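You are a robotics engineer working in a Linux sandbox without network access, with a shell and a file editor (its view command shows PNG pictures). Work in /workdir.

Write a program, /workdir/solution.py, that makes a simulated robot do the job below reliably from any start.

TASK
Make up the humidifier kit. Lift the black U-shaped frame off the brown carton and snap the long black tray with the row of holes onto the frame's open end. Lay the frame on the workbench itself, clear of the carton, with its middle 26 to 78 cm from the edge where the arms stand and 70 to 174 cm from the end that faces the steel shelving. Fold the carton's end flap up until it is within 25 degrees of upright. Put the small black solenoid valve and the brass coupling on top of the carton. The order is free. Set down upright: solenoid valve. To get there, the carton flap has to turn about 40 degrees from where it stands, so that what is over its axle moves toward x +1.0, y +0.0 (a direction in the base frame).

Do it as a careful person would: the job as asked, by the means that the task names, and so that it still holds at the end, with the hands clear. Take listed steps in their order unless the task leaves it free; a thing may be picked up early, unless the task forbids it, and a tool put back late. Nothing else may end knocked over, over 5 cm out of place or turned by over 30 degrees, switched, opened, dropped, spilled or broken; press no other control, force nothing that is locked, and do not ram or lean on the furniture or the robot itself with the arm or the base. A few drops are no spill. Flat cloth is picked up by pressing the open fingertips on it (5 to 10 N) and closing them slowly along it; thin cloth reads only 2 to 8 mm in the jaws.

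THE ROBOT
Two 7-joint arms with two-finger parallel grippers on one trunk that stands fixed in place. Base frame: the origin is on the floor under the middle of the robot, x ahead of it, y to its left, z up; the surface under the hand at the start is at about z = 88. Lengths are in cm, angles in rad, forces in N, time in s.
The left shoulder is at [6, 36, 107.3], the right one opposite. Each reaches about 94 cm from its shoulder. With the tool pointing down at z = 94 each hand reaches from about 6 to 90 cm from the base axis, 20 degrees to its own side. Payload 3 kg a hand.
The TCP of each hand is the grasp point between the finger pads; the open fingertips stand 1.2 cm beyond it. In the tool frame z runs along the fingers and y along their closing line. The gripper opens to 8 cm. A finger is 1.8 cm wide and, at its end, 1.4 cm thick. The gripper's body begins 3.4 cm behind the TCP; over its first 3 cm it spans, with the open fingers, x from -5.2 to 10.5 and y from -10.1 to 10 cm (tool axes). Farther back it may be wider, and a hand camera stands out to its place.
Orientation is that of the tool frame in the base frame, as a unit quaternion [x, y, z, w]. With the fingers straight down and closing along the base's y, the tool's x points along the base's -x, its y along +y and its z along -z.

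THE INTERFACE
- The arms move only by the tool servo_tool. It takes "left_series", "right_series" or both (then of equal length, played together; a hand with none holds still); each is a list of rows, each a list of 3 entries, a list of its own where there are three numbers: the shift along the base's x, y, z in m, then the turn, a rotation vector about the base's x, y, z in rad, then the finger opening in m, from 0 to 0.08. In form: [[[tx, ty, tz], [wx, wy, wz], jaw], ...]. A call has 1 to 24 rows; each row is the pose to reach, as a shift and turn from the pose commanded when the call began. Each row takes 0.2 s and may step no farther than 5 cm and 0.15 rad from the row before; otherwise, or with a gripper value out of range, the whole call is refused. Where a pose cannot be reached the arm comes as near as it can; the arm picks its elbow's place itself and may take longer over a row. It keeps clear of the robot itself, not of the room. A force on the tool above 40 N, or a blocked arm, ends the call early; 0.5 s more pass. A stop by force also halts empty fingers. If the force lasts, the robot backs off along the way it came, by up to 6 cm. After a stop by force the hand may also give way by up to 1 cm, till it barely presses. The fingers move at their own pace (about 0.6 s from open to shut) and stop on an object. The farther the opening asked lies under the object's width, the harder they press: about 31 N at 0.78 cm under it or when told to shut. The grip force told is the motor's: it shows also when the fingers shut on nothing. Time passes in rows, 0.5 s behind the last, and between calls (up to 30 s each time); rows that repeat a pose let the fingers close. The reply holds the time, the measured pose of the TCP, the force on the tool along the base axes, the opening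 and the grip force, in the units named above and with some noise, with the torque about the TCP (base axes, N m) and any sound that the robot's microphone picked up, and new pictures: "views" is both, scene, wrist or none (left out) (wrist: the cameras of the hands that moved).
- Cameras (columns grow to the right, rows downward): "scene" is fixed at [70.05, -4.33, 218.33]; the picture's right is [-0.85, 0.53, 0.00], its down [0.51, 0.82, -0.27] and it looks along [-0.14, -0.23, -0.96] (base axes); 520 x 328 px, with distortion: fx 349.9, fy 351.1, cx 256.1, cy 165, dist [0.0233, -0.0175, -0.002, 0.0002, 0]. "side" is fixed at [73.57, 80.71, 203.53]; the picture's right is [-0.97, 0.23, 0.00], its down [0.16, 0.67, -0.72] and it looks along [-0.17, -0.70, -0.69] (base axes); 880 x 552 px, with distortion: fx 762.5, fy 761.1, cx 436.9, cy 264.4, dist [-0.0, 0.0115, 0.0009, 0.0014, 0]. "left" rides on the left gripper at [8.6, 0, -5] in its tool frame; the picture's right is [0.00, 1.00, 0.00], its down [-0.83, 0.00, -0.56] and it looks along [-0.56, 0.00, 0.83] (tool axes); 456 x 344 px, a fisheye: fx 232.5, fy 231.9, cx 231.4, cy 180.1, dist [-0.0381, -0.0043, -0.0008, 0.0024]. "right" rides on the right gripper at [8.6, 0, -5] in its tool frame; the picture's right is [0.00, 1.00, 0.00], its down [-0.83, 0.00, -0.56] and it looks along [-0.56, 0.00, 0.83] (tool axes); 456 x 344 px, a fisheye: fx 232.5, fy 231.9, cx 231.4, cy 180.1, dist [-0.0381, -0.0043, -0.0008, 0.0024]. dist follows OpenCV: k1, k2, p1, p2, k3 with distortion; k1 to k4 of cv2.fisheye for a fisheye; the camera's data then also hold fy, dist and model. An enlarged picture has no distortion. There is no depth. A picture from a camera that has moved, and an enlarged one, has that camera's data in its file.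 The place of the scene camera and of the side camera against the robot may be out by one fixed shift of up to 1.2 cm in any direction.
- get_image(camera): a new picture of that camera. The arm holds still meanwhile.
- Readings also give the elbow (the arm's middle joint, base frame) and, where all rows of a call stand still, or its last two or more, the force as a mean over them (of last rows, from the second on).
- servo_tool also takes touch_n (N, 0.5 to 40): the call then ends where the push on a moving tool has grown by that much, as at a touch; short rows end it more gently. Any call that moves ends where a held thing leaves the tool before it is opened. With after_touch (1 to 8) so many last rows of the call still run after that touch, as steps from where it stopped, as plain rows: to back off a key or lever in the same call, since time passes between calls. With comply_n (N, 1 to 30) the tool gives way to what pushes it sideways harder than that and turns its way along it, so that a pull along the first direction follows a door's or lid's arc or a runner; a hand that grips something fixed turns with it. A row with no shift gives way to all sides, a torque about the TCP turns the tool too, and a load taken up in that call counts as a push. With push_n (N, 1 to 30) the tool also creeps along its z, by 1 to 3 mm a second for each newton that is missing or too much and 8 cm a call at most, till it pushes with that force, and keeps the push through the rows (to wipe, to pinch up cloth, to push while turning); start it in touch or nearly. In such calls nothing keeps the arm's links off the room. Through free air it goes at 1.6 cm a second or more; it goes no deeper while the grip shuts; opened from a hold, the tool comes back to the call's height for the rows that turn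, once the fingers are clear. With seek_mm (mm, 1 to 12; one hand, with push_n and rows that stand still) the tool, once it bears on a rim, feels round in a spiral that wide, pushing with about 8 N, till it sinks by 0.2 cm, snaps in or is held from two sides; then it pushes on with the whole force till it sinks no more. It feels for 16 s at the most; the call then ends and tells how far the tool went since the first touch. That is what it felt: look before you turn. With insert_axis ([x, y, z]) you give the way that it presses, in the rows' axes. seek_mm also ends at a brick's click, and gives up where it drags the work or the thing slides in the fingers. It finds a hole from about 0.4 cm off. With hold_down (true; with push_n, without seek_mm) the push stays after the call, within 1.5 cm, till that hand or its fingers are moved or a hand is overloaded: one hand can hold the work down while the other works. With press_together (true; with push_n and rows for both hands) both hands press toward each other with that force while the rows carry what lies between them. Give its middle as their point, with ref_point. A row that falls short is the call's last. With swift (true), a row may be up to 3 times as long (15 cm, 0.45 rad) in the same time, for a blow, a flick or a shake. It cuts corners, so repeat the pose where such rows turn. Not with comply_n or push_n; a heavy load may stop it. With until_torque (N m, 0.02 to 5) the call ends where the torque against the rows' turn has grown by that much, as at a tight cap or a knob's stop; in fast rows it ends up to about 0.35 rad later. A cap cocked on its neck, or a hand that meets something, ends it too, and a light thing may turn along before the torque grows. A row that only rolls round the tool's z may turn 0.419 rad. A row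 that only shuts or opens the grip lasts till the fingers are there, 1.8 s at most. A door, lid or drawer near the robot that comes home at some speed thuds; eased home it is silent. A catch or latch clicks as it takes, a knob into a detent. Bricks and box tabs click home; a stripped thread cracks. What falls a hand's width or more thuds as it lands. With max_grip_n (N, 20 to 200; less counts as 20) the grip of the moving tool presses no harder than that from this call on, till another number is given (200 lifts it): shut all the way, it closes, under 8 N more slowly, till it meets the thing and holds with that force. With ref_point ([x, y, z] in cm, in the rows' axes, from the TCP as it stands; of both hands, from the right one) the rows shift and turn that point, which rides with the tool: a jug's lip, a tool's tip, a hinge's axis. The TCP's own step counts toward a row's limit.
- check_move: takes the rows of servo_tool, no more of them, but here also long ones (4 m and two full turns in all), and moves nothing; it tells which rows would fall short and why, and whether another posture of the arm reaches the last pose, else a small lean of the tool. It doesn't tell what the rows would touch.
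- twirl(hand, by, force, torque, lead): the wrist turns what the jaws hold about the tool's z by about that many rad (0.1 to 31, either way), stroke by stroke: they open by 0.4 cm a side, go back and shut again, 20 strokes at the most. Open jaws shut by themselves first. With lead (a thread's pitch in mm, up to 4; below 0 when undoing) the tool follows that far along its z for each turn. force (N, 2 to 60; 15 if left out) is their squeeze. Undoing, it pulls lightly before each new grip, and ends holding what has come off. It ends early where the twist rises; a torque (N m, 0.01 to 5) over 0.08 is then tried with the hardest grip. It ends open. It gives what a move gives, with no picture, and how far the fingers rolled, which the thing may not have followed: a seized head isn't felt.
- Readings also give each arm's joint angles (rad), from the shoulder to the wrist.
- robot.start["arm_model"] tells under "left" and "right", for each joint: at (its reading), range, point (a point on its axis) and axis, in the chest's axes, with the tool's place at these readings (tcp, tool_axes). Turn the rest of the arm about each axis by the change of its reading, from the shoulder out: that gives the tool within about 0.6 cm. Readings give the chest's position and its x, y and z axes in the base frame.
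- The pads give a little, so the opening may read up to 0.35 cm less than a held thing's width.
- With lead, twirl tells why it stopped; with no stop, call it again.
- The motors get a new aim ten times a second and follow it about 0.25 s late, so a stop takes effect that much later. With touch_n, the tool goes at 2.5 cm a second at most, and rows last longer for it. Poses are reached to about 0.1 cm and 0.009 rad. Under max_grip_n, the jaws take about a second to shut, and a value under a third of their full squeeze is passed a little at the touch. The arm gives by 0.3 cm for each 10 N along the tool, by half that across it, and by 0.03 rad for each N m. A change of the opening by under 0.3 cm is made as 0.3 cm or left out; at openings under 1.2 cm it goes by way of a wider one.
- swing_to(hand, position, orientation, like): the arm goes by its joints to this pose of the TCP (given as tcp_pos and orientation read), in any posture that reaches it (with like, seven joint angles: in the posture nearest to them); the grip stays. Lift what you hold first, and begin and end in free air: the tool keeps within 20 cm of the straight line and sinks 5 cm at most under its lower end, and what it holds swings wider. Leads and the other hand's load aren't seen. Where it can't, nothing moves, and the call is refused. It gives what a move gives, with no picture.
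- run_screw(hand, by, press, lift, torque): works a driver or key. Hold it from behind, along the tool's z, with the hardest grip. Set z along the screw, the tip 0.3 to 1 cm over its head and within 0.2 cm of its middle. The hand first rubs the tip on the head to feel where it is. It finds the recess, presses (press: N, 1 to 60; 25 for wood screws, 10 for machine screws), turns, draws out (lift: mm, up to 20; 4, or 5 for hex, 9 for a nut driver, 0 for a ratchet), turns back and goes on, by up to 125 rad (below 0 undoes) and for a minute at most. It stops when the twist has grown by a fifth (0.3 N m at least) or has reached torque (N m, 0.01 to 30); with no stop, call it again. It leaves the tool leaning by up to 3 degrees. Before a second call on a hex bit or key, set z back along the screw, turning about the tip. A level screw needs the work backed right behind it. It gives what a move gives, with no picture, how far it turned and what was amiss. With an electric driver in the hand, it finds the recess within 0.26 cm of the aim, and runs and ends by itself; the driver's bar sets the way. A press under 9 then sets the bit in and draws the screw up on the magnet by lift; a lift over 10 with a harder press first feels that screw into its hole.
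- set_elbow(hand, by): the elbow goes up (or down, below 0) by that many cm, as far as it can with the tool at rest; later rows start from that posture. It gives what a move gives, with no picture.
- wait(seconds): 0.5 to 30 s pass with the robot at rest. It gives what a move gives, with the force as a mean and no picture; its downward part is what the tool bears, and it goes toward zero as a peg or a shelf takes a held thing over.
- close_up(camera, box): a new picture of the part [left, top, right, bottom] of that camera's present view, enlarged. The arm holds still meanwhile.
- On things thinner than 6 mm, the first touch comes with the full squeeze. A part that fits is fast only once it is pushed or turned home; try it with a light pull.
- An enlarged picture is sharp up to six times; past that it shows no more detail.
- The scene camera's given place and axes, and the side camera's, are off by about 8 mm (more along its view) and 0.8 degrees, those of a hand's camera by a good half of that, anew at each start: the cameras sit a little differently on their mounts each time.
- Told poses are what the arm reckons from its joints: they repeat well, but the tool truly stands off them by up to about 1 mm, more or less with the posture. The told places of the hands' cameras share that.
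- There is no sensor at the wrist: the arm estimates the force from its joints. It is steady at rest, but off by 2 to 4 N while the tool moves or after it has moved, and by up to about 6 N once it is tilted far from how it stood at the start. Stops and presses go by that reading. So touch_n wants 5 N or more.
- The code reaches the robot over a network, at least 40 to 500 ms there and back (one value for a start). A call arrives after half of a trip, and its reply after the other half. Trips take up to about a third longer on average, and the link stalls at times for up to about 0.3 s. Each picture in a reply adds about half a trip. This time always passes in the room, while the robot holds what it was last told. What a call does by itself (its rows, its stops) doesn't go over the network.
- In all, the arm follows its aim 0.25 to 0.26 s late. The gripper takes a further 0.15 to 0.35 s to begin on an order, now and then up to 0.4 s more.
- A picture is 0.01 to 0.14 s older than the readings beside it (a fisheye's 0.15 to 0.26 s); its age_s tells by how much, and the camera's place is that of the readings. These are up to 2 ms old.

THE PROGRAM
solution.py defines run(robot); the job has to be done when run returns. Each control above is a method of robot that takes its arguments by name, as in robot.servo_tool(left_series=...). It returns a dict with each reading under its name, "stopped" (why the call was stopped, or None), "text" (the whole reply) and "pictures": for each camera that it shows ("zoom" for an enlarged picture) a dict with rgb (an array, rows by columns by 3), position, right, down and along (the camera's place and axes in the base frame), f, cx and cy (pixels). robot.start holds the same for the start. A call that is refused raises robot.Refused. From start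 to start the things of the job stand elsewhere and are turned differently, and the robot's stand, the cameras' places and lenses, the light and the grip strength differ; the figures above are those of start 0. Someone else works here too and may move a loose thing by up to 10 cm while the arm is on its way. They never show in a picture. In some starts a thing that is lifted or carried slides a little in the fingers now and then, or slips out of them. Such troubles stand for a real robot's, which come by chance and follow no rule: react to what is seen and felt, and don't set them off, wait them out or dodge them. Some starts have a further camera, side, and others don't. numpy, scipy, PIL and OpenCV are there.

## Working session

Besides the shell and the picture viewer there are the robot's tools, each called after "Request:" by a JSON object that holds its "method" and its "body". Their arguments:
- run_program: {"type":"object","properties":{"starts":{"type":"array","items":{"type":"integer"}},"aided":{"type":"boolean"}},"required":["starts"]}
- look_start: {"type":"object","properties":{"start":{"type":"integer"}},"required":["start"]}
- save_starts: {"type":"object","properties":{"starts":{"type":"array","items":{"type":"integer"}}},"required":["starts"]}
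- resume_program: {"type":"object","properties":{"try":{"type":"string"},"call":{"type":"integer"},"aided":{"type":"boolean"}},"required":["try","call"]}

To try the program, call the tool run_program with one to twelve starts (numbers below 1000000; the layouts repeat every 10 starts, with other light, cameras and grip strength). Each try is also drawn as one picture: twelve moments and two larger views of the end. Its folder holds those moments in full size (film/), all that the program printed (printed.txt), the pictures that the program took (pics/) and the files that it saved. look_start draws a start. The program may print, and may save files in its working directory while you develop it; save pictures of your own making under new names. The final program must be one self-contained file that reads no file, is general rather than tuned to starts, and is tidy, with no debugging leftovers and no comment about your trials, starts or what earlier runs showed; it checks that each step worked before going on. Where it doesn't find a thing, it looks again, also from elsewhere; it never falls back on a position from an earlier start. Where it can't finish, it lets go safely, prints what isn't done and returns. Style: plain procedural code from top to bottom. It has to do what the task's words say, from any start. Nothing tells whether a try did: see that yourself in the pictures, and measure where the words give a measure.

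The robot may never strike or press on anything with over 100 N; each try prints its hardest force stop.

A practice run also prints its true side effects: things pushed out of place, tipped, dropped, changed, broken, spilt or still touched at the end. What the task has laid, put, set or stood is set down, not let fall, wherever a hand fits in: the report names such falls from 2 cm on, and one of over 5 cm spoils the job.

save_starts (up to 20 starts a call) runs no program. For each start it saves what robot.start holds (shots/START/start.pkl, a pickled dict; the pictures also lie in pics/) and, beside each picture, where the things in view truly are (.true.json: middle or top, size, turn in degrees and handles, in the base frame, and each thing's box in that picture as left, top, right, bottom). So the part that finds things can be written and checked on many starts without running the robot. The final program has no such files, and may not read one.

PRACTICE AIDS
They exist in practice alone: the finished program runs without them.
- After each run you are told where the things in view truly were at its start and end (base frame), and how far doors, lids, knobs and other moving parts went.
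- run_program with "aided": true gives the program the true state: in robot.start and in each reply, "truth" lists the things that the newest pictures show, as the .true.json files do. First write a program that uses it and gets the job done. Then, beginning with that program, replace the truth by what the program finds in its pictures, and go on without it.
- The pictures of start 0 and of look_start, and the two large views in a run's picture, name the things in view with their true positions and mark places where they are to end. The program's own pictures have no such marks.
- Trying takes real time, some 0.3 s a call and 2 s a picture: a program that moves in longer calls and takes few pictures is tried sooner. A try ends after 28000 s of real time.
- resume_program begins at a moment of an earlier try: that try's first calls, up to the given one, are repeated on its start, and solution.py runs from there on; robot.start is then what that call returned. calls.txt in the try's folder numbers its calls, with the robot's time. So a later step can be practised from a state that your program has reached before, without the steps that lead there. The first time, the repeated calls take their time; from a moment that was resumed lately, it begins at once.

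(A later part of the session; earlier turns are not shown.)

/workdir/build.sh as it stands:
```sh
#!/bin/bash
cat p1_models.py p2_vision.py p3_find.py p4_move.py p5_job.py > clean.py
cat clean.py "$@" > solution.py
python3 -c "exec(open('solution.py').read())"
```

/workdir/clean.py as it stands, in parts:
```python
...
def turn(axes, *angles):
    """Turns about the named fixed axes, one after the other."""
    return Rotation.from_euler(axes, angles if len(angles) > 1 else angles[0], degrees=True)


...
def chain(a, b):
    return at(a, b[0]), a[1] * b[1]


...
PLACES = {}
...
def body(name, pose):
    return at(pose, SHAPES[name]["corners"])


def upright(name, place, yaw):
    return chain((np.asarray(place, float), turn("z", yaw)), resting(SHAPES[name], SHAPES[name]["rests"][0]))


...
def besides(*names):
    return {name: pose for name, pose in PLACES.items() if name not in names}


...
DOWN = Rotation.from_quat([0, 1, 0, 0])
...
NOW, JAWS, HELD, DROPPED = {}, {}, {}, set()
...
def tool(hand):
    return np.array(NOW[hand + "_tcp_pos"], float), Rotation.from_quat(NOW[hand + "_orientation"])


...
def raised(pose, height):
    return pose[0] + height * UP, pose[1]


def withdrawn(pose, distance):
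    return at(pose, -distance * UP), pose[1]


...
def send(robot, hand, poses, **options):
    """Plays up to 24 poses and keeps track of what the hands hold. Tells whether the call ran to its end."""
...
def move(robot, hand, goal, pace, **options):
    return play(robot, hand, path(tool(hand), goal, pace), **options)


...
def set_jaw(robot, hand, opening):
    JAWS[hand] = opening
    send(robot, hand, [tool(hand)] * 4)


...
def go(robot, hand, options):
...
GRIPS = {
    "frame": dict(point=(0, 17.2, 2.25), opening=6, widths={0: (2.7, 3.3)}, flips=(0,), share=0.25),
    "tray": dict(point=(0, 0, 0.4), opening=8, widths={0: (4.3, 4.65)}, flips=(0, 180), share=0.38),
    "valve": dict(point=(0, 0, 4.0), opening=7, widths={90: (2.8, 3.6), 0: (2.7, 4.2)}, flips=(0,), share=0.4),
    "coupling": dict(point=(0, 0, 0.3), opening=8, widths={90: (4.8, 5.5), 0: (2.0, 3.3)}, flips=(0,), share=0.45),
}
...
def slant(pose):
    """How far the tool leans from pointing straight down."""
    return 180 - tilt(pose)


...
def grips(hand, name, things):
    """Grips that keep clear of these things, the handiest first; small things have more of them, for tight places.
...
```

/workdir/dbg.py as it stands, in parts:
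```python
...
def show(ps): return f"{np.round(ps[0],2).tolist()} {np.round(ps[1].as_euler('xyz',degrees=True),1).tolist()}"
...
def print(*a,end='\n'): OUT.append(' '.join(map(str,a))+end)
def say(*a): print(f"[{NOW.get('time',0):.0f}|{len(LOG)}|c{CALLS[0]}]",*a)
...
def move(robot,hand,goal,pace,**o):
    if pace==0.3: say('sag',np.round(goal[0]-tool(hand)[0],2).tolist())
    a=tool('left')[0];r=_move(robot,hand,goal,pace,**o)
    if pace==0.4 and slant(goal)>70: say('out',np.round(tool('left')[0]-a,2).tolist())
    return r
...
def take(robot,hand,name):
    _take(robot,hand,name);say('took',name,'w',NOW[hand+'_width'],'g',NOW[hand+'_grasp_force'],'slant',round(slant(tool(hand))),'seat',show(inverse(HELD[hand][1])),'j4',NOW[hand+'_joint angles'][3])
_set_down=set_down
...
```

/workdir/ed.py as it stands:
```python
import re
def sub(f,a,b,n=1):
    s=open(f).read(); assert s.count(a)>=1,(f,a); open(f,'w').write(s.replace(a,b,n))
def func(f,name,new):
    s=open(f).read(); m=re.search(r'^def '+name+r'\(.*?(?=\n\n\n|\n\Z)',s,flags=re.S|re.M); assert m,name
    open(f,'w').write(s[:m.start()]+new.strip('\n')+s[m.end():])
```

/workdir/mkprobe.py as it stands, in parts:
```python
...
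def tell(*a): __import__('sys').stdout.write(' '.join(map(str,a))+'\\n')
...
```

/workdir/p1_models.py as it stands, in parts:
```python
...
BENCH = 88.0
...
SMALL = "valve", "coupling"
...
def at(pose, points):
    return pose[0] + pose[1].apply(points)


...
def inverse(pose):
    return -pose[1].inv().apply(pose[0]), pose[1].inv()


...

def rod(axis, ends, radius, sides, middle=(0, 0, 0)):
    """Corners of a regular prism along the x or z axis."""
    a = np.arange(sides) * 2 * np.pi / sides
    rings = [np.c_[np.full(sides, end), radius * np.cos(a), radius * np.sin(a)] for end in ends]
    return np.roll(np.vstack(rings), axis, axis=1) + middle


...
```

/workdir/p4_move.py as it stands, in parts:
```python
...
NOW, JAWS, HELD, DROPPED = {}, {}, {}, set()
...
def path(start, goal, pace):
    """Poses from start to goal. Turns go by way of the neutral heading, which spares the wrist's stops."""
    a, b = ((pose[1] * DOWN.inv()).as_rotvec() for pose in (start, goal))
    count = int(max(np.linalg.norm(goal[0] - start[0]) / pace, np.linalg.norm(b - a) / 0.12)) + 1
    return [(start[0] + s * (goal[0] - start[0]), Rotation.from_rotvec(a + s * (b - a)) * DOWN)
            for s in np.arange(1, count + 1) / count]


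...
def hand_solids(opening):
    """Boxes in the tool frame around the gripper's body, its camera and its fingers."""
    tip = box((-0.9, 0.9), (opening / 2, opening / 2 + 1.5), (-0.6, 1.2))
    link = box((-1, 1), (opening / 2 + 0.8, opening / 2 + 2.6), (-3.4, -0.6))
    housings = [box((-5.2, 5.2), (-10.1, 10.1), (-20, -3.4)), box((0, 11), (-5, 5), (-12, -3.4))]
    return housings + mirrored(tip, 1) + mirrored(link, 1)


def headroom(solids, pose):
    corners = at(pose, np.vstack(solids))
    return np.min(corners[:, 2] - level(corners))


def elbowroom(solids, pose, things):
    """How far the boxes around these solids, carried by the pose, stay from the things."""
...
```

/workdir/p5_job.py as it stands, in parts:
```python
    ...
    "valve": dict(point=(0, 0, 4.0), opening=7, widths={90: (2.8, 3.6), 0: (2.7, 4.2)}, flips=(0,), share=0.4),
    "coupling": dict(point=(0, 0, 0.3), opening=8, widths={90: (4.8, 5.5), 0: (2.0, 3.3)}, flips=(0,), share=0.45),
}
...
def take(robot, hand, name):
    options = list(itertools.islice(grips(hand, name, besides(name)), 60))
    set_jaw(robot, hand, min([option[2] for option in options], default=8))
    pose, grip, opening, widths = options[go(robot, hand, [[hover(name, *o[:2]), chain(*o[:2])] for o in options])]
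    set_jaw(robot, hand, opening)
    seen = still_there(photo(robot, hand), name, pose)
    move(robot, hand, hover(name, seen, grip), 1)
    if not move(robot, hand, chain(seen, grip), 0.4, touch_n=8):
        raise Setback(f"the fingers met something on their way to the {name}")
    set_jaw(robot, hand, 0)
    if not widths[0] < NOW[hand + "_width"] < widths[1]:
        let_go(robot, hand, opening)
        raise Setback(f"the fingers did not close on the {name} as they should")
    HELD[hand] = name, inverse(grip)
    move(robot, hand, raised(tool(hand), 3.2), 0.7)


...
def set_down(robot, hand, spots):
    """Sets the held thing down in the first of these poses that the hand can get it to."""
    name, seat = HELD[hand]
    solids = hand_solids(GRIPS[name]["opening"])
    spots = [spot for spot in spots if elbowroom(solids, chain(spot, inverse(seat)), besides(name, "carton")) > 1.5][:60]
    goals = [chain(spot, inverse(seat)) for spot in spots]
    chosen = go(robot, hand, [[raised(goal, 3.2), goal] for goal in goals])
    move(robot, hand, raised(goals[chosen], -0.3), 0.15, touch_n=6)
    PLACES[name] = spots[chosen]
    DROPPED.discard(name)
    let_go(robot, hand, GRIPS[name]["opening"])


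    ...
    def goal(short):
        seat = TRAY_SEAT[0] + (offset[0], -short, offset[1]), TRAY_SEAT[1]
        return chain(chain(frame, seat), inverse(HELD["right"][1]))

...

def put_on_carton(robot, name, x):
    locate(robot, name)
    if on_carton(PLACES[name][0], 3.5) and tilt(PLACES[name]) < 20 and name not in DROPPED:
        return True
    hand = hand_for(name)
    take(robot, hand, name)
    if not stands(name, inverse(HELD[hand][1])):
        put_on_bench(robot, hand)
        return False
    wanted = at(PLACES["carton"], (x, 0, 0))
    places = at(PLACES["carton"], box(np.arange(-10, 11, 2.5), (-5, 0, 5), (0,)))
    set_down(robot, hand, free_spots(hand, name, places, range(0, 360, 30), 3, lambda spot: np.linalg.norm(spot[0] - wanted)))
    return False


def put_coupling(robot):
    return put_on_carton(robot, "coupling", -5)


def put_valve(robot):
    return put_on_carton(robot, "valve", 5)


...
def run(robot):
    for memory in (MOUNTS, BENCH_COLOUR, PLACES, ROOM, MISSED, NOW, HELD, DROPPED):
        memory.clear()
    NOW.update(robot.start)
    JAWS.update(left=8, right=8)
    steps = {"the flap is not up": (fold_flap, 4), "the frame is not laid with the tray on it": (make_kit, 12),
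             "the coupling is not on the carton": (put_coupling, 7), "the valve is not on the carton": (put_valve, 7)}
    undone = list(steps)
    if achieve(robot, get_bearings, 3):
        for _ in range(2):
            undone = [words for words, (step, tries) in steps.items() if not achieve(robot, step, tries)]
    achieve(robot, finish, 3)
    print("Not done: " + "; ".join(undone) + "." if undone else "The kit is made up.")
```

View /workdir/v/t.png

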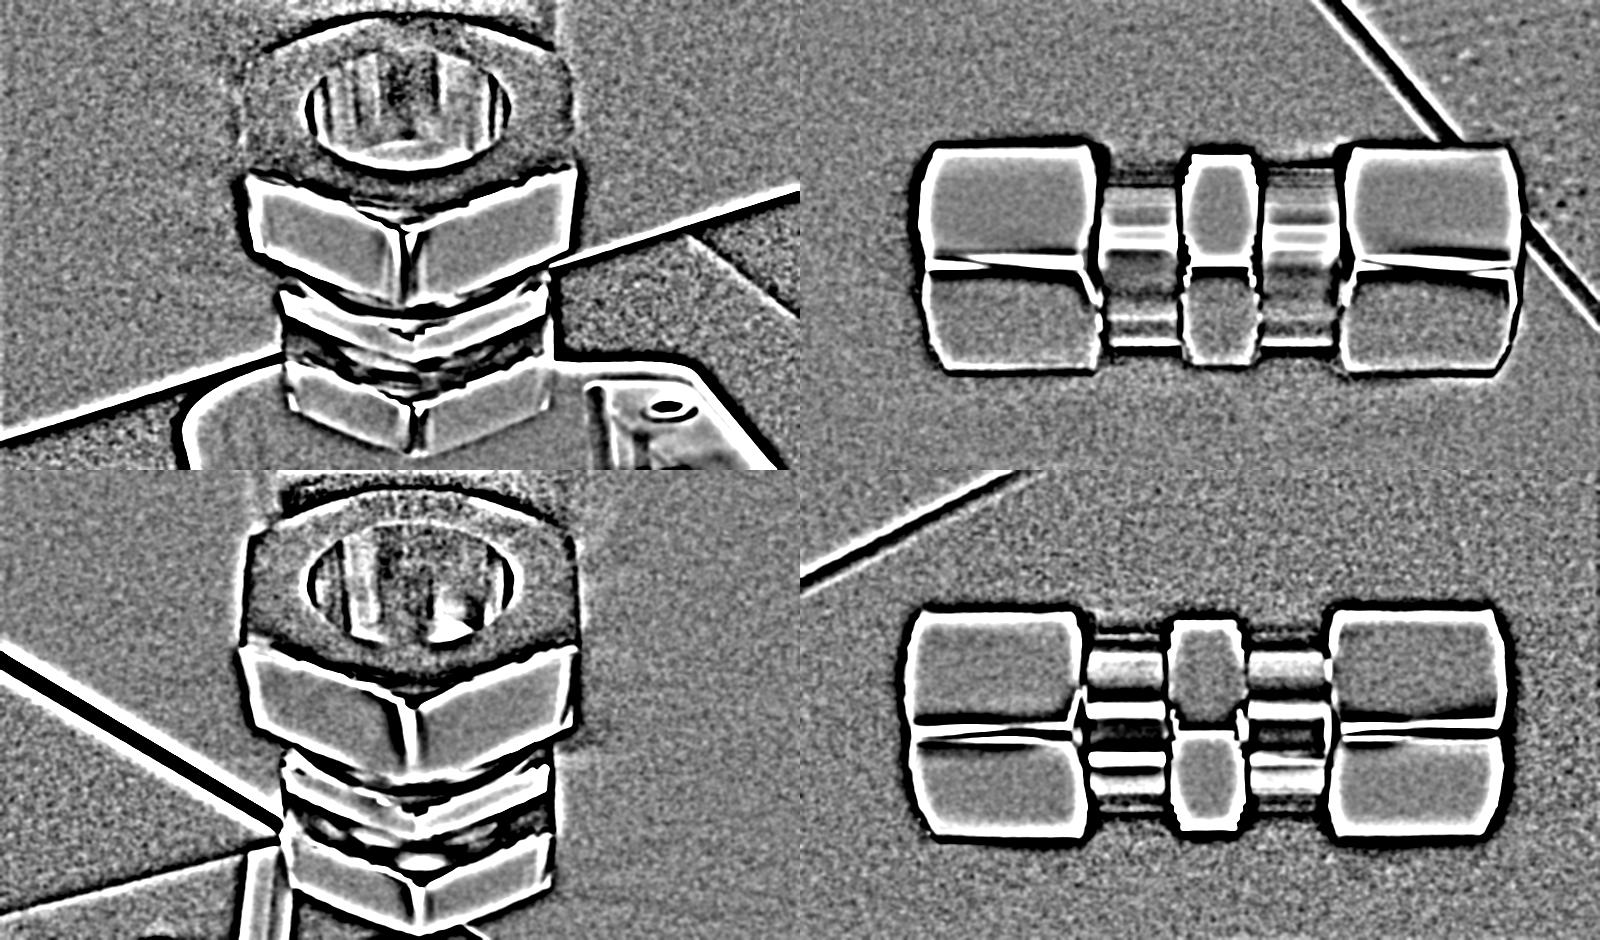

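```bash
cd /workdir && grep -E 'rec coupling 13' runs/023_start41/log.txt | head -1 | cut -c1-60; cat > e11.py <<'EOF'
def state(robot):
    send(robot,'right',[tool('right')]*2,views='both');t=NOW['truth'];t={o['name']:o for o in (t['things'] if isinstance(t,dict) else t)}.get('brass coupling')
    return t
def probe(robot):
    for k,(h,way) in enumerate([(8,90),(8,90),(8,90),(8,90),(8,0),(8,0),(8,0),(5,90),(5,90),(5,0),(3.2,90),(3.2,90)]):
        t=state(robot)
        if not t: tell('unseen');break
        PLACES['coupling']=upright('coupling',(*t['centre'][:2],88),t['yaw'])
        GRIPS['coupling']['widths']={way:{90:(4.8,5.5),0:(2,3.3)}[way]}
        o=next(grips('right','coupling',{}));g=chain(*o[:2])
        set_jaw(robot,'right',8);go(robot,'right',[[withdrawn(g,5),g]]);move(robot,'right',g,1);set_jaw(robot,'right',0)
        w=NOW['right_width']
        yaw=[0,45,90,20][k%4]
        a=np.array([50,-58,89.6+h]),turn('z',yaw)*DOWN
        move(robot,'right',raised(tool('right'),h),1.5);move(robot,'right',a,3)
        rows=[[[0,0.022*i,0],[0,0,0],0 if i<3 else 0.08] for i in range(1,8)]
        NOW.update(robot.servo_tool(right_series=rows));JAWS['right']=8
        move(robot,'right',(np.array([40,-52,112.]),DOWN),4)
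        u=state(robot)
        tell(h,way,yaw,w,'tilt',t['tilt'],'->',u and (u['tilt'],u['centre'][:2],u['yaw']))
EOF
python3 mkprobe.py 023_start41 34 e11.py
```

```text
[301|34|c187] rec coupling 13 True 0.88 [68.63, -58.74, 89.3
```

Request:
{"method": "resume_program", "body": {"try": "023_start41", "call": 187, "aided": true}}

```text
start 41: the program crashed; ended at 373 s after 41 calls; force stops 0; side effects: pipe coupling tipped; picture: runs/026_start41/film.png
truly, at the start (base frame, cm): new pad frame middle [48.0, -4.8, 95.8], turned 180.0 degrees; grey workbench top [77.0, -35.0, 88.0], turned -90.0 degrees; carton flap middle [26.1, -2.0, 89.7], turned to 45.0 degrees (shut 0.0, open 170.0); brass coupling middle [68.6, -58.8, 89.4], turned -162.0 degrees; water panel carton middle [45.1, -2.0, 90.5], turned 0.0 degrees; solenoid valve middle [74.4, -32.6, 90.9], turned -81.0 degrees; clean distribution tray middle [50.0, -35.0, 90.5], turned 0.0 degrees; tuck tongue middle [25.1, -2.0, 91.9], turned to -0.0 degrees (shut 0.0, open 95.0)
truly, at the end (base frame, cm): new pad frame middle [79.8, -0.5, 91.2], turned 180.0 degrees; grey workbench top [77.0, -35.0, 88.0], turned -90.0 degrees; carton flap middle [27.2, -2.0, 90.3], turned to 18.5 degrees (shut 0.0, open 170.0); brass coupling middle [56.8, -58.8, 89.3], turned 77.0 degrees; water panel carton middle [45.4, -2.0, 90.5], turned 0.0 degrees; solenoid valve middle [74.4, -32.6, 90.9], turned -81.0 degrees; ink pad middle [60.4, 48.5, 88.6], turned -90.0 degrees; rubber stamp middle [64.0, 60.0, 91.9], turned -86.0 degrees; cleaning cloth middle [40.5, 70.4, 88.3], its own corners [[26.1, 83.5, 88.3], [27.5, 56.7, 88.6], [54.7, 57.8, 88.1], [54.0, 84.4, 88.3]], 96% lying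 open; ink pad lid middle [67.8, 48.5, 88.2], turned to 180.0 degrees (shut 0.0, open 180.0); water valve lever middle [55.6, -102.5, 94.5], turned to 0.0 degrees (shut 0.0, open 90.0)
truly, parts that move: carton flap turns from 0 (shut) to 170 (open) degrees: 45 at the start, 18.5 to 45 on the way, 18.5 at the end; tuck tongue turns from 0 (shut) to 95 (open) degrees: -0 at the start, -0 to 0.2 on the way, 0.2 at the end; ink pad lid turns from 0 (shut) to 180 (open) degrees: 180 at the start, 180 to 180 on the way, 180 at the end; power switch turns from 0 (shut) to 70 (open) degrees: 0 at the start, 0 to 0 on the way, 0 at the end; humidity dial turns from 0 (shut) to 270 (open) degrees: 0 at the start, 0 to 0 on the way, 0 at the end; water valve lever turns from 0 (shut) to 90 (open) degrees: 0 at the start, 0 to 0 on the way, 0 at the end
8 90 0 5.2 tilt 0 -> (0, [49.2, -50.3], -76.0)
8 90 45 5.2 tilt 0 -> (120, [37.8, -54.4], -157.0)
8 90 90 5.2 tilt 120 -> (0, [53.4, -57.7], 36.0)
Traceback (most recent call last):
  File "solution.py", line 1272, in run
    try: _run(Counted(robot))
         ~~~~^^^^^^^^^^^^^^^^
  File "solution.py", line 1288, in _run
    restore(robot);probe(robot)
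                   ~~~~~^^^^^^^
  File "solution.py", line 1304, in probe
    move(robot,'right',raised(tool('right'),h),1.5);move(robot,'right',a,3)
                                                    ~~~~^^^^^^^^^^^^^^^^^^^
  File "solution.py", line 1248, in move
    a=tool('left')[0];r=_move(robot,hand,goal,pace,**o)
                        ~~~~~^^^^^^^^^^^^^^^^^^^^^^^^^^
  File "solution.py", line 612, in move
    return play(robot, hand, path(tool(hand), goal, pace), **options)
  File "solution.py", line 608, in play
    return all(send(robot, hand, poses[i:i + 24], **options) for i in range(0, len(poses), 24))
  File "solution.py", line 608, in <genexpr>
    return all(send(robot, hand, poses[i:i + 24], **options) for i in range(0, len(poses), 24))
               ~~~~^^^^^^^^^^^^^^^^^^^^^^^^^^^^^^^^^^^^^^^^^
  File "solution.py", line 1256, in send
    try: return _send(robot,hand,poses,**o)
                ~~~~~^^^^^^^^^^^^^^^^^^^^^^
  File "solution.py", line 603, in send
    raise Setback(f"the {hand} arm was stopped")
<run_path>.Setback: the right arm was stopped
```

```bash
cd /workdir && cat > e11.py <<'EOF'
def state(robot):
    send(robot,'right',[tool('right')]*2,views='both');t=NOW['truth'];t={o['name']:o for o in (t['things'] if isinstance(t,dict) else t)}.get('brass coupling')
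    return t
def probe(robot):
    t=state(robot)
    for k,(h,v) in enumerate([(3.2,2.2),(6.3,0),(6.3,2.2),(8.2,0)]*6):
      try:
        PLACES['coupling']=upright('coupling',(*t['centre'][:2],88),t['yaw'])
        os=list(itertools.islice(grips('right','coupling',{}),6));os=[o for o in os if o[3][0]>4 and slant(chain(*o[:2]))<1]
        set_jaw(robot,'right',8);o=os[go(robot,'right',[[withdrawn(chain(*o[:2]),5),chain(*o[:2])] for o in os])];move(robot,'right',chain(*o[:2]),1);set_jaw(robot,'right',0)
        yaw=[0,45,-80][k//4%3]
        a=np.array([50,-55,89.6+h]),turn('z',yaw)*DOWN
        move(robot,'right',raised(tool('right'),h),1.5);move(robot,'right',a,3)
        rows=[[[0,v/100*i,0],[0,0,0],0 if i<3 else 0.08] for i in range(1,8)]
        NOW.update(robot.servo_tool(right_series=rows));JAWS['right']=8
        move(robot,'right',raised(tool('right'),8),4);move(robot,'right',(np.array([40,-52,112.]),DOWN),4)
        u=state(robot)
        tell(h,v,yaw,'|',t['tilt'],'>',u['tilt'],round(u['centre'][0]-50),round(u['centre'][1]+55),round((u['yaw']-yaw)%180-90));t=u
      except Exception as e: tell(repr(e),NOW['stopped']);break
EOF
python3 mkprobe.py 023_start41 34 e11.py
```

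```text
(no output)
```

Request:
{"method": "resume_program", "body": {"try": "023_start41", "call": 187, "aided": true}}

```text
start 41: the program ran to its end; ended at 546 s after 150 calls; force stops 0; side effects: pipe coupling tipped; brass coupling was let fall 3 cm into its place; picture: runs/027_start41/film.png
truly, at the start (base frame, cm): new pad frame middle [48.0, -4.8, 95.8], turned 180.0 degrees; grey workbench top [77.0, -35.0, 88.0], turned -90.0 degrees; carton flap middle [26.1, -2.0, 89.7], turned to 45.0 degrees (shut 0.0, open 170.0); brass coupling middle [68.6, -58.8, 89.4], turned -162.0 degrees; water panel carton middle [45.1, -2.0, 90.5], turned 0.0 degrees; solenoid valve middle [74.4, -32.6, 90.9], turned -81.0 degrees; clean distribution tray middle [50.0, -35.0, 90.5], turned 0.0 degrees; tuck tongue middle [25.1, -2.0, 91.9], turned to -0.0 degrees (shut 0.0, open 95.0)
truly, at the end (base frame, cm): new pad frame middle [79.8, -0.5, 91.2], turned 180.0 degrees; grey workbench top [77.0, -35.0, 88.0], turned -90.0 degrees; carton flap middle [27.2, -2.0, 90.3], turned to 18.5 degrees (shut 0.0, open 170.0); brass coupling middle [49.8, -49.1, 89.3], turned -116.0 degrees; water panel carton middle [45.4, -2.0, 90.5], turned 0.0 degrees; solenoid valve middle [74.4, -32.6, 90.9], turned -81.0 degrees; ink pad middle [60.4, 48.5, 88.6], turned -90.0 degrees; rubber stamp middle [64.0, 60.0, 91.9], turned -86.0 degrees; cleaning cloth middle [40.5, 70.4, 88.3], its own corners [[26.1, 83.5, 88.3], [27.5, 56.7, 88.6], [54.7, 57.8, 88.1], [54.0, 84.4, 88.3]], 96% lying open; clean distribution tray middle [79.7, -18.0, 91.6], turned 0.0 degrees; ink pad lid middle [67.8, 48.5, 88.2], turned to 180.0 degrees (shut 0.0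, open 180.0)
truly, parts that move: carton flap turns from 0 (shut) to 170 (open) degrees: 45 at the start, 18.5 to 45 on the way, 18.5 at the end; tuck tongue turns from 0 (shut) to 95 (open) degrees: -0 at the start, -0 to 0.2 on the way, 0.2 at the end; ink pad lid turns from 0 (shut) to 180 (open) degrees: 180 at the start, 180 to 180 on the way, 180 at the end
3.2 2.2 0 | 0 > 61 -1 9 -6
6.3 0 0 | 61 > 61 3 1 -20
6.3 2.2 0 | 61 > 0 -2 11 -71
8.2 0 0 | 0 > 0 0 0 -39
3.2 2.2 45 | 0 > 0 0 7 3
6.3 0 45 | 0 > 0 0 0 0
6.3 2.2 45 | 0 > 0 -2 7 -21
8.2 0 45 | 0 > 0 0 0 0
3.2 2.2 -80 | 0 > 0 0 6 -9
6.3 0 -80 | 0 > 61 -1 1 23
6.3 2.2 -80 | 61 > 61 -1 6 3
8.2 0 -80 | 61 > 61 -4 7 23
3.2 2.2 0 | 61 > 61 0 7 -5
Setback('the right arm was stopped') stopped in row 5 (right hand): the held thing left the tool; the commanded pose is now the measured one
```

```bash
cd /workdir && python3 - <<'EOF'
from ed import *
func('p4_move.py','route','''
def manner(name):
    """How a hand travels with this load: step ahead, steepest climb in a step, least height, gap to other things.

    Loads go low, so that they don't fall far if they slip; a small one then even stays between the fingertips.
    """
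    return (3.3, 3.3, 7.0, 1.9) if name is None else (0.8, 2.4, 0.6, 1.8) if name in SMALL else (2.2, 2.2, 3.2, 3.0)


def thinned(poses, pace):
    kept = poses[:1]
    for pose, (place, rotation) in zip(poses[1:], poses[2:]):
        if np.linalg.norm(place - kept[-1][0]) > pace or (rotation * kept[-1][1].inv()).magnitude() > 0.12:
            kept.append(pose)
    return kept + poses[-1:]


def route(hand, goal):
    """Poses to the goal, over the straight line and clear of all things; None if there is no such way."""
    name, seat = HELD.get(hand, (None, None))
    solids = hand_solids(NOW[hand + "_width"]) + ([body(name, seat)] if name else [])
    start, things = tool(hand), besides(name)
    step, climb, lowest, margin = manner(name)

    def room(pose):
        return min(headroom(solids, pose) + max(margin - lowest + 0.05, 0), elbowroom(solids, pose, things))

    def free_height(pose):
        floor = BENCH + lowest + pose[0][2] - at(pose, np.vstack(solids))[:, 2].min()
        heights = np.arange(max(floor, min(start[0][2], goal[0][2]) if name else pose[0][2]), BENCH + 45, 0.4)
        return next((z for z in heights if room(raised(pose, z - pose[0][2])) > margin), max(pose[0][2], BENCH + 45))

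    if room(goal) < 0.2:
        return None
    line = [start] + path(start, goal, step)
    apart = np.abs(np.subtract.outer(range(len(line)), range(len(line))))
    heights = np.array([free_height(pose) for pose in line])
    heights[[0, -1]] = np.maximum(heights[[0, -1]], (start[0][2], goal[0][2]))
    heights = np.max(heights - climb * np.maximum(apart - 1, 0), axis=1)
    over = thinned([raised(pose, z - pose[0][2]) for pose, z in zip(line, heights)], climb + 0.1)
    legs = ((path(start, over[0], climb), room(start)), (over[1:], margin), (path(over[-1], goal, climb), room(goal)))
    if all(room(pose) > min(least, margin) - 0.6 for poses, least in legs for pose in poses):
        return [pose for poses, _ in legs for pose in poses]
    return None
''')
sub('p5_job.py','move(robot, hand, raised(tool(hand), 3.2), 0.7)','move(robot, hand, raised(tool(hand), manner(name)[2]), 0.7)')
sub('p5_job.py','[[raised(goal, 3.2), goal] for goal in goals]','[[raised(goal, manner(name)[3]), goal] for goal in goals]')
sub('p5_job.py','point=(0, 0, 0.3), opening=8','point=(0, 0, 0.25), opening=8')
sub('p5_job.py','def put_on_carton(robot, name, x):','def put_on_carton(robot, name, place):')
sub('p5_job.py','at(PLACES["carton"], (x, 0, 0))','at(PLACES["carton"], place)')
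sub('p5_job.py','"coupling", -5)','"coupling", (-5, -5, 0))')
sub('p5_job.py','"valve", 5)','"valve", (10, 5, 0))')
sub('p5_job.py','''"the coupling is not on the carton": (put_coupling, 7), "the valve is not on the carton": (put_valve, 7)}''','''"the valve is not on the carton": (put_valve, 8), "the coupling is not on the carton": (put_coupling, 8)}''')
sub('p1_models.py','''def rod(axis, ends, radius, sides, middle=(0, 0, 0)):
    """Corners of a regular prism along the x or z axis."""
    a = np.arange(sides) * 2 * np.pi / sides''','''def rod(axis, ends, radius, sides, middle=(0, 0, 0)):
    """Corners of a regular prism along the x or z axis."""
    a = np.arange(sides) * 2 * np.pi / sides''')
sub('dbg.py',"""    if pace==0.4 and slant""","""    if pace==0.15: say('down',r,round(tool(hand)[0][2]-goal[0][2]-0.3,2),'w',NOW[hand+'_width'])
    if pace==0.4 and slant""")
sub('dbg.py',"'seat',show(inverse(HELD[hand][1])),'j4',NOW[hand+'_joint angles'][3])","'lean',round(slant(HELD[hand][1])))")
EOF
./build.sh dbg.py; cat > t22.py <<'EOF'
from dl import *
PLACES['carton']=upright('carton',(45.5,-2,88),0);PLACES['kit']=upright('kit',(79.5,0,88),0)
for name,p,w,pl in (('valve',(74,-32,88),3.2,(10,5,0)),('coupling',(67,-82,88),5.2,(-5,-5,0))):
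    PLACES[name]=upright(name,p,117)
    o=next(grips('right',name,besides(name)));g=raised(chain(*o[:2]),.6)
    NOW.update(right_tcp_pos=g[0],right_orientation=g[1].as_quat(),right_width=w);HELD['right']=name,inverse(o[1])
    spot=upright(name,at(PLACES['carton'],pl),120);goal=chain(spot,o[1]);t=time.time()
    r=route('right',raised(goal,1.8));print(round(time.time()-t,1),len(r),[(round(q[0][1],1),round(q[0][2]-g[0][2]+.6,1)) for q in r][-20:].__repr__().replace('np.float64',''))
    print(max(np.linalg.norm(a[0]-b[0]) for a,b in zip(r,r[1:])),max((a[1]*b[1].inv()).magnitude() for a,b in zip(r,r[1:])))
    PLACES[name]=spot
EOF
python3 t22.py
```

```text
0.3 22 [((-28.6), (1.4)), ((-27.9), (3.8)), ((-27.2), (6.2)), ((-26.5), (8.6)), ((-24.5), (9.0)), ((-22.4), (9.0)), ((-20.3), (9.0)), ((-18.3), (9.0)), ((-16.2), (9.0)), ((-14.2), (8.6)), ((-12.1), (8.6)), ((-10.0), (8.2)), ((-8.0), (7.8)), ((-5.9), (7.8)), ((-3.9), (7.0)), ((-1.8), (7.0)), ((0.3), (6.6)), ((2.3), (6.8)), ((3.0), (6.8)), ((3.0), (6.8))]
2.5224108921740167 0.003079996305477499
0.2 38 [((-41.5), (0.6)), ((-39.3), (0.6)), ((-37.0), (0.6)), ((-34.8), (0.6)), ((-32.5), (0.6)), ((-30.3), (0.6)), ((-28.8), (2.2)), ((-26.5), (2.2)), ((-24.2), (2.2)), ((-23.5), (2.6)), ((-22.8), (5.0)), ((-21.2), (6.6)), ((-19.0), (7.0)), ((-16.8), (7.0)), ((-14.5), (7.0)), ((-12.2), (7.0)), ((-10.0), (7.0)), ((-7.8), (6.8)), ((-7.0), (6.8)), ((-7.0), (6.8))]
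2.52838387117147 0.0015707963267949973
```

```bash
cd /workdir && cat build.sh && wc -l p*.py dbg.py && cat p4_move.py
```

```text
#!/bin/bash
cat p1_models.py p2_vision.py p3_find.py p4_move.py p5_job.py > clean.py
cat clean.py "$@" > solution.py
python3 -c "exec(open('solution.py').read())"
  166 p1_models.py
  155 p1_old.py
  262 p2_old.py
  261 p2_vision.py
  113 p3_find.py
  252 p4_move.py
  399 p5_job.py
   99 dbg.py
 1707 total


# ---------------------------------------------------------------- moving

DOWN = Rotation.from_quat([0, 1, 0, 0])
SHOULDERS = {"left": np.array([6.0, 36.0]), "right": np.array([6.0, -36.0])}
PARKS = {"left": np.array([40.0, 45.0, 122.0]), "right": np.array([40.0, -55.0, 122.0])}
OTHER = {"left": "right", "right": "left"}
NOW, JAWS, HELD, DROPPED = {}, {}, {}, set()


class Setback(Exception):
    """A step has not worked; the job goes on from a fresh look."""


def tool(hand):
    return np.array(NOW[hand + "_tcp_pos"], float), Rotation.from_quat(NOW[hand + "_orientation"])


def bearing(hand, point):
    x, y = point[:2] - SHOULDERS[hand]
    return np.degrees(np.arctan2(y, x))


def farther(hand, pose, distance):
    return pose[0] + distance * unit(np.r_[pose[0][:2] - SHOULDERS[hand], 0]), pose[1]


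def raised(pose, height):
    return pose[0] + height * UP, pose[1]


def withdrawn(pose, distance):
    return at(pose, -distance * UP), pose[1]


def path(start, goal, pace):
    """Poses from start to goal. Turns go by way of the neutral heading, which spares the wrist's stops."""
    a, b = ((pose[1] * DOWN.inv()).as_rotvec() for pose in (start, goal))
    count = int(max(np.linalg.norm(goal[0] - start[0]) / pace, np.linalg.norm(b - a) / 0.12)) + 1
    return [(start[0] + s * (goal[0] - start[0]), Rotation.from_rotvec(a + s * (b - a)) * DOWN)
            for s in np.arange(1, count + 1) / count]


def series(hand, poses):
    place, rotation = tool(hand)
    return {hand + "_series": [[((p - place) / 100).tolist(), (r * rotation.inv()).as_rotvec().tolist(), JAWS[hand] / 100]
                               for p, r in poses]}


def send(robot, hand, poses, **options):
    """Plays up to 24 poses and keeps track of what the hands hold. Tells whether the call ran to its end."""
    NOW.update(robot.servo_tool(**series(hand, poses), **options))
    stop = NOW["stopped"] or ""
    for holder, (name, seat) in list(HELD.items()):
        PLACES[name] = chain(tool(holder), seat)
        if NOW[holder + "_width"] < 1.5 or (holder == hand and "left the tool" in stop):
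            del HELD[holder]
            DROPPED.add(name)
            PLACES[name] = settled(name, PLACES[name])
            raise Setback(f"the {name} slipped out of the hand")
    if stop and "touch_n" not in options:
        raise Setback(f"the {hand} arm was stopped")
    return not stop


def play(robot, hand, poses, **options):
    return all(send(robot, hand, poses[i:i + 24], **options) for i in range(0, len(poses), 24))


def move(robot, hand, goal, pace, **options):
    return play(robot, hand, path(tool(hand), goal, pace), **options)


def nudge(robot, hand, shift):
    place, rotation = tool(hand)
    send(robot, hand, [(place + shift, rotation)] * 2)


def set_jaw(robot, hand, opening):
    JAWS[hand] = opening
    send(robot, hand, [tool(hand)] * 4)


def hand_solids(opening):
    """Boxes in the tool frame around the gripper's body, its camera and its fingers."""
    tip = box((-0.9, 0.9), (opening / 2, opening / 2 + 1.5), (-0.6, 1.2))
    link = box((-1, 1), (opening / 2 + 0.8, opening / 2 + 2.6), (-3.4, -0.6))
    housings = [box((-5.2, 5.2), (-10.1, 10.1), (-20, -3.4)), box((0, 11), (-5, 5), (-12, -3.4))]
    return housings + mirrored(tip, 1) + mirrored(link, 1)


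def headroom(solids, pose):
    corners = at(pose, np.vstack(solids))
    return np.min(corners[:, 2] - level(corners))


def elbowroom(solids, pose, things):
    """How far the boxes around these solids, carried by the pose, stay from the things."""
    gaps = [np.inf]
    for name, place in things.items():
        points = at(chain(inverse(pose), place), SHAPES[name]["marks"][:, 0])
        gaps += [np.maximum(solid.min(0) - points, points - solid.max(0)).max(1).min() for solid in solids]
    return min(gaps)


def in_reach(robot, hand, poses):
    fewer = poses[:-4:len(poses) // 20 + 1] + poses[-4:]
    return "every row is in reach" in robot.check_move(**series(hand, fewer))["text"]


def manner(name):
    """How a hand travels with this load: step ahead, steepest climb in a step, least height, gap to other things.

    Loads go low, so that they don't fall far if they slip; a small one then even stays between the fingertips.
    """
    return (3.3, 3.3, 7.0, 1.9) if name is None else (0.8, 2.4, 0.6, 1.8) if name in SMALL else (2.2, 2.2, 3.2, 3.0)


def thinned(poses, pace):
    kept = poses[:1]
    for pose, (place, rotation) in zip(poses[1:], poses[2:]):
        if np.linalg.norm(place - kept[-1][0]) > pace or (rotation * kept[-1][1].inv()).magnitude() > 0.12:
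            kept.append(pose)
    return kept + poses[-1:]


def route(hand, goal):
    """Poses to the goal, over the straight line and clear of all things; None if there is no such way."""
    name, seat = HELD.get(hand, (None, None))
    solids = hand_solids(NOW[hand + "_width"]) + ([body(name, seat)] if name else [])
    start, things = tool(hand), besides(name)
    step, climb, lowest, margin = manner(name)

    def room(pose):
        return min(headroom(solids, pose) + max(margin - lowest + 0.05, 0), elbowroom(solids, pose, things))

    def free_height(pose):
        floor = BENCH + lowest + pose[0][2] - at(pose, np.vstack(solids))[:, 2].min()
        heights = np.arange(max(floor, min(start[0][2], goal[0][2]) if name else pose[0][2]), BENCH + 45, 0.4)
        return next((z for z in heights if room(raised(pose, z - pose[0][2])) > margin), max(pose[0][2], BENCH + 45))

    if room(goal) < 0.2:
        return None
    line = [start] + path(start, goal, step)
    apart = np.abs(np.subtract.outer(range(len(line)), range(len(line))))
    heights = np.array([free_height(pose) for pose in line])
    heights[[0, -1]] = np.maximum(heights[[0, -1]], (start[0][2], goal[0][2]))
    heights = np.max(heights - climb * np.maximum(apart - 1, 0), axis=1)
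    over = thinned([raised(pose, z - pose[0][2]) for pose, z in zip(line, heights)], climb + 0.1)
    legs = ((path(start, over[0], climb), room(start)), (over[1:], margin), (path(over[-1], goal, climb), room(goal)))
    if all(room(pose) > min(least, margin) - 0.6 for poses, least in legs for pose in poses):
        return [pose for poses, _ in legs for pose in poses]
    return None


def unstretch(robot, hand):
    """Draws the hand in if the elbow is nearly straight, where few ways lead on."""
    if NOW[hand + "_joint angles"][3] < 0.7:
        play(robot, hand, route(hand, raised(farther(hand, tool(hand), -8), 2)) or [])


def travel(robot, hand, options):
    """Each option is a list of poses. Goes to the first pose of the first option that can be done, and tells which."""
    unstretch(robot, hand)
    for index, (goal, *onward) in enumerate(options):
        poses = route(hand, goal)
        if poses and in_reach(robot, hand, poses + onward):
            play(robot, hand, poses)
            return index
    return None


def go(robot, hand, options):
    index = travel(robot, hand, options)
    if index is None and options and park(robot, hand):
        index = travel(robot, hand, options)
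    if index is None:
        raise Setback(f"the {hand} hand has no free way")
    return index


def park(robot, hand):
    """Takes an empty hand out of the way, and tells whether it has moved."""
    if hand in HELD or np.linalg.norm(tool(hand)[0] - PARKS[hand]) < 1:
        return False
    if travel(robot, hand, [[(PARKS[hand], DOWN)]]) is None:
        move(robot, hand, raised(tool(hand), max(PARKS[hand][2] - tool(hand)[0][2], 0)), 3)
        NOW.update(robot.swing_to(hand=hand, position=PARKS[hand].tolist(), orientation=DOWN.as_quat().tolist()))
    return True


# ---------------------------------------------------------------- looking

SIGHT = np.array([-0.378, 0.0, 0.926])
SURVEYS = {"left": ((48, -5), (48, 22), (78, 10), (48, 56)), "right": ((45, -30), (72, -25), (72, -60), (45, -62))}
VIEW_DISTANCES = {"frame": 32, "kit": 32, "carton": 32, "tray": 24, "valve": 20, "coupling": 20}


def photo(robot, hand):
    send(robot, hand, [tool(hand)] * 2, views="wrist")
    return develop(NOW["pictures"][hand], hand, tool(hand), NOW[hand + "_width"])


def aims(lean, yaw, aside=0):
    """Turns of the tool for a view: the wanted one, then ones that reach farther."""
    return [turn("yz", lean - 12 * k, yaw + aside * (1 - 0.2 * k)) * DOWN for k in range(4)]


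def look(robot, hand, target, distance, rotations):
    """A list with a picture of the target from the first of these views that is well in reach, or an empty list."""
    views = [(target - rotation.apply(far * SIGHT + LENS_PLACE), rotation)
             for far in (distance, distance + 7) for rotation in rotations]
    if travel(robot, hand, [[view, farther(hand, view, 2)] for view in views]) is None:
        return []
    return [dict(photo(robot, hand), aim=target)]


def survey(robot, hand):
    park(robot, OTHER[hand])
    park(robot, hand)
    return [picture for x, y in SURVEYS[hand] for picture in look(robot, hand, np.array([x, y, BENCH]), 42, aims(22, 0))]


def hand_for(name):
    return "left" if name in ("frame", "kit") or (name in SMALL and PLACES[name][0][1] > 20) else "right"


def inspect(robot, name):
    """Looks at a thing's last known place from three sides, and tells whether it is there or nearby."""
    hand, target = hand_for(name), PLACES[name][0]
    park(robot, OTHER[hand])
    pictures = [picture for lean, aside in ((8, -55), (8, 55), (22, 0))
                for picture in look(robot, hand, target, VIEW_DISTANCES[name], aims(lean, bearing(hand, target), aside))]
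    if len(pictures) < 2 or not recognise(pictures, name, 13):
        return False
    if name == "tray" and tilt(PLACES[name]) < 1:
        PLACES[name] = fit(pictures, SHAPES[name], PLACES[name], besides(name), FLAT, spans=(3, 2.5, 2, 2), learn=True)
    if name == "kit" and not tray_seated(pictures, PLACES["kit"]):
        PLACES["frame"] = PLACES.pop("kit")
        raise Setback("the tray has come off the frame")
    return True


def locate(robot, name):
    """Finds a thing where it was last seen, or else anywhere on the bench."""
    if name in PLACES and inspect(robot, name):
        return
    for hand in ("left", "right") if name in ("frame", "kit", "carton") else ("right", "left"):
        if hand not in HELD and recognise(survey(robot, hand), name, 34) and inspect(robot, name):
            return
    raise Setback(f"the {name} is not to be seen")
```

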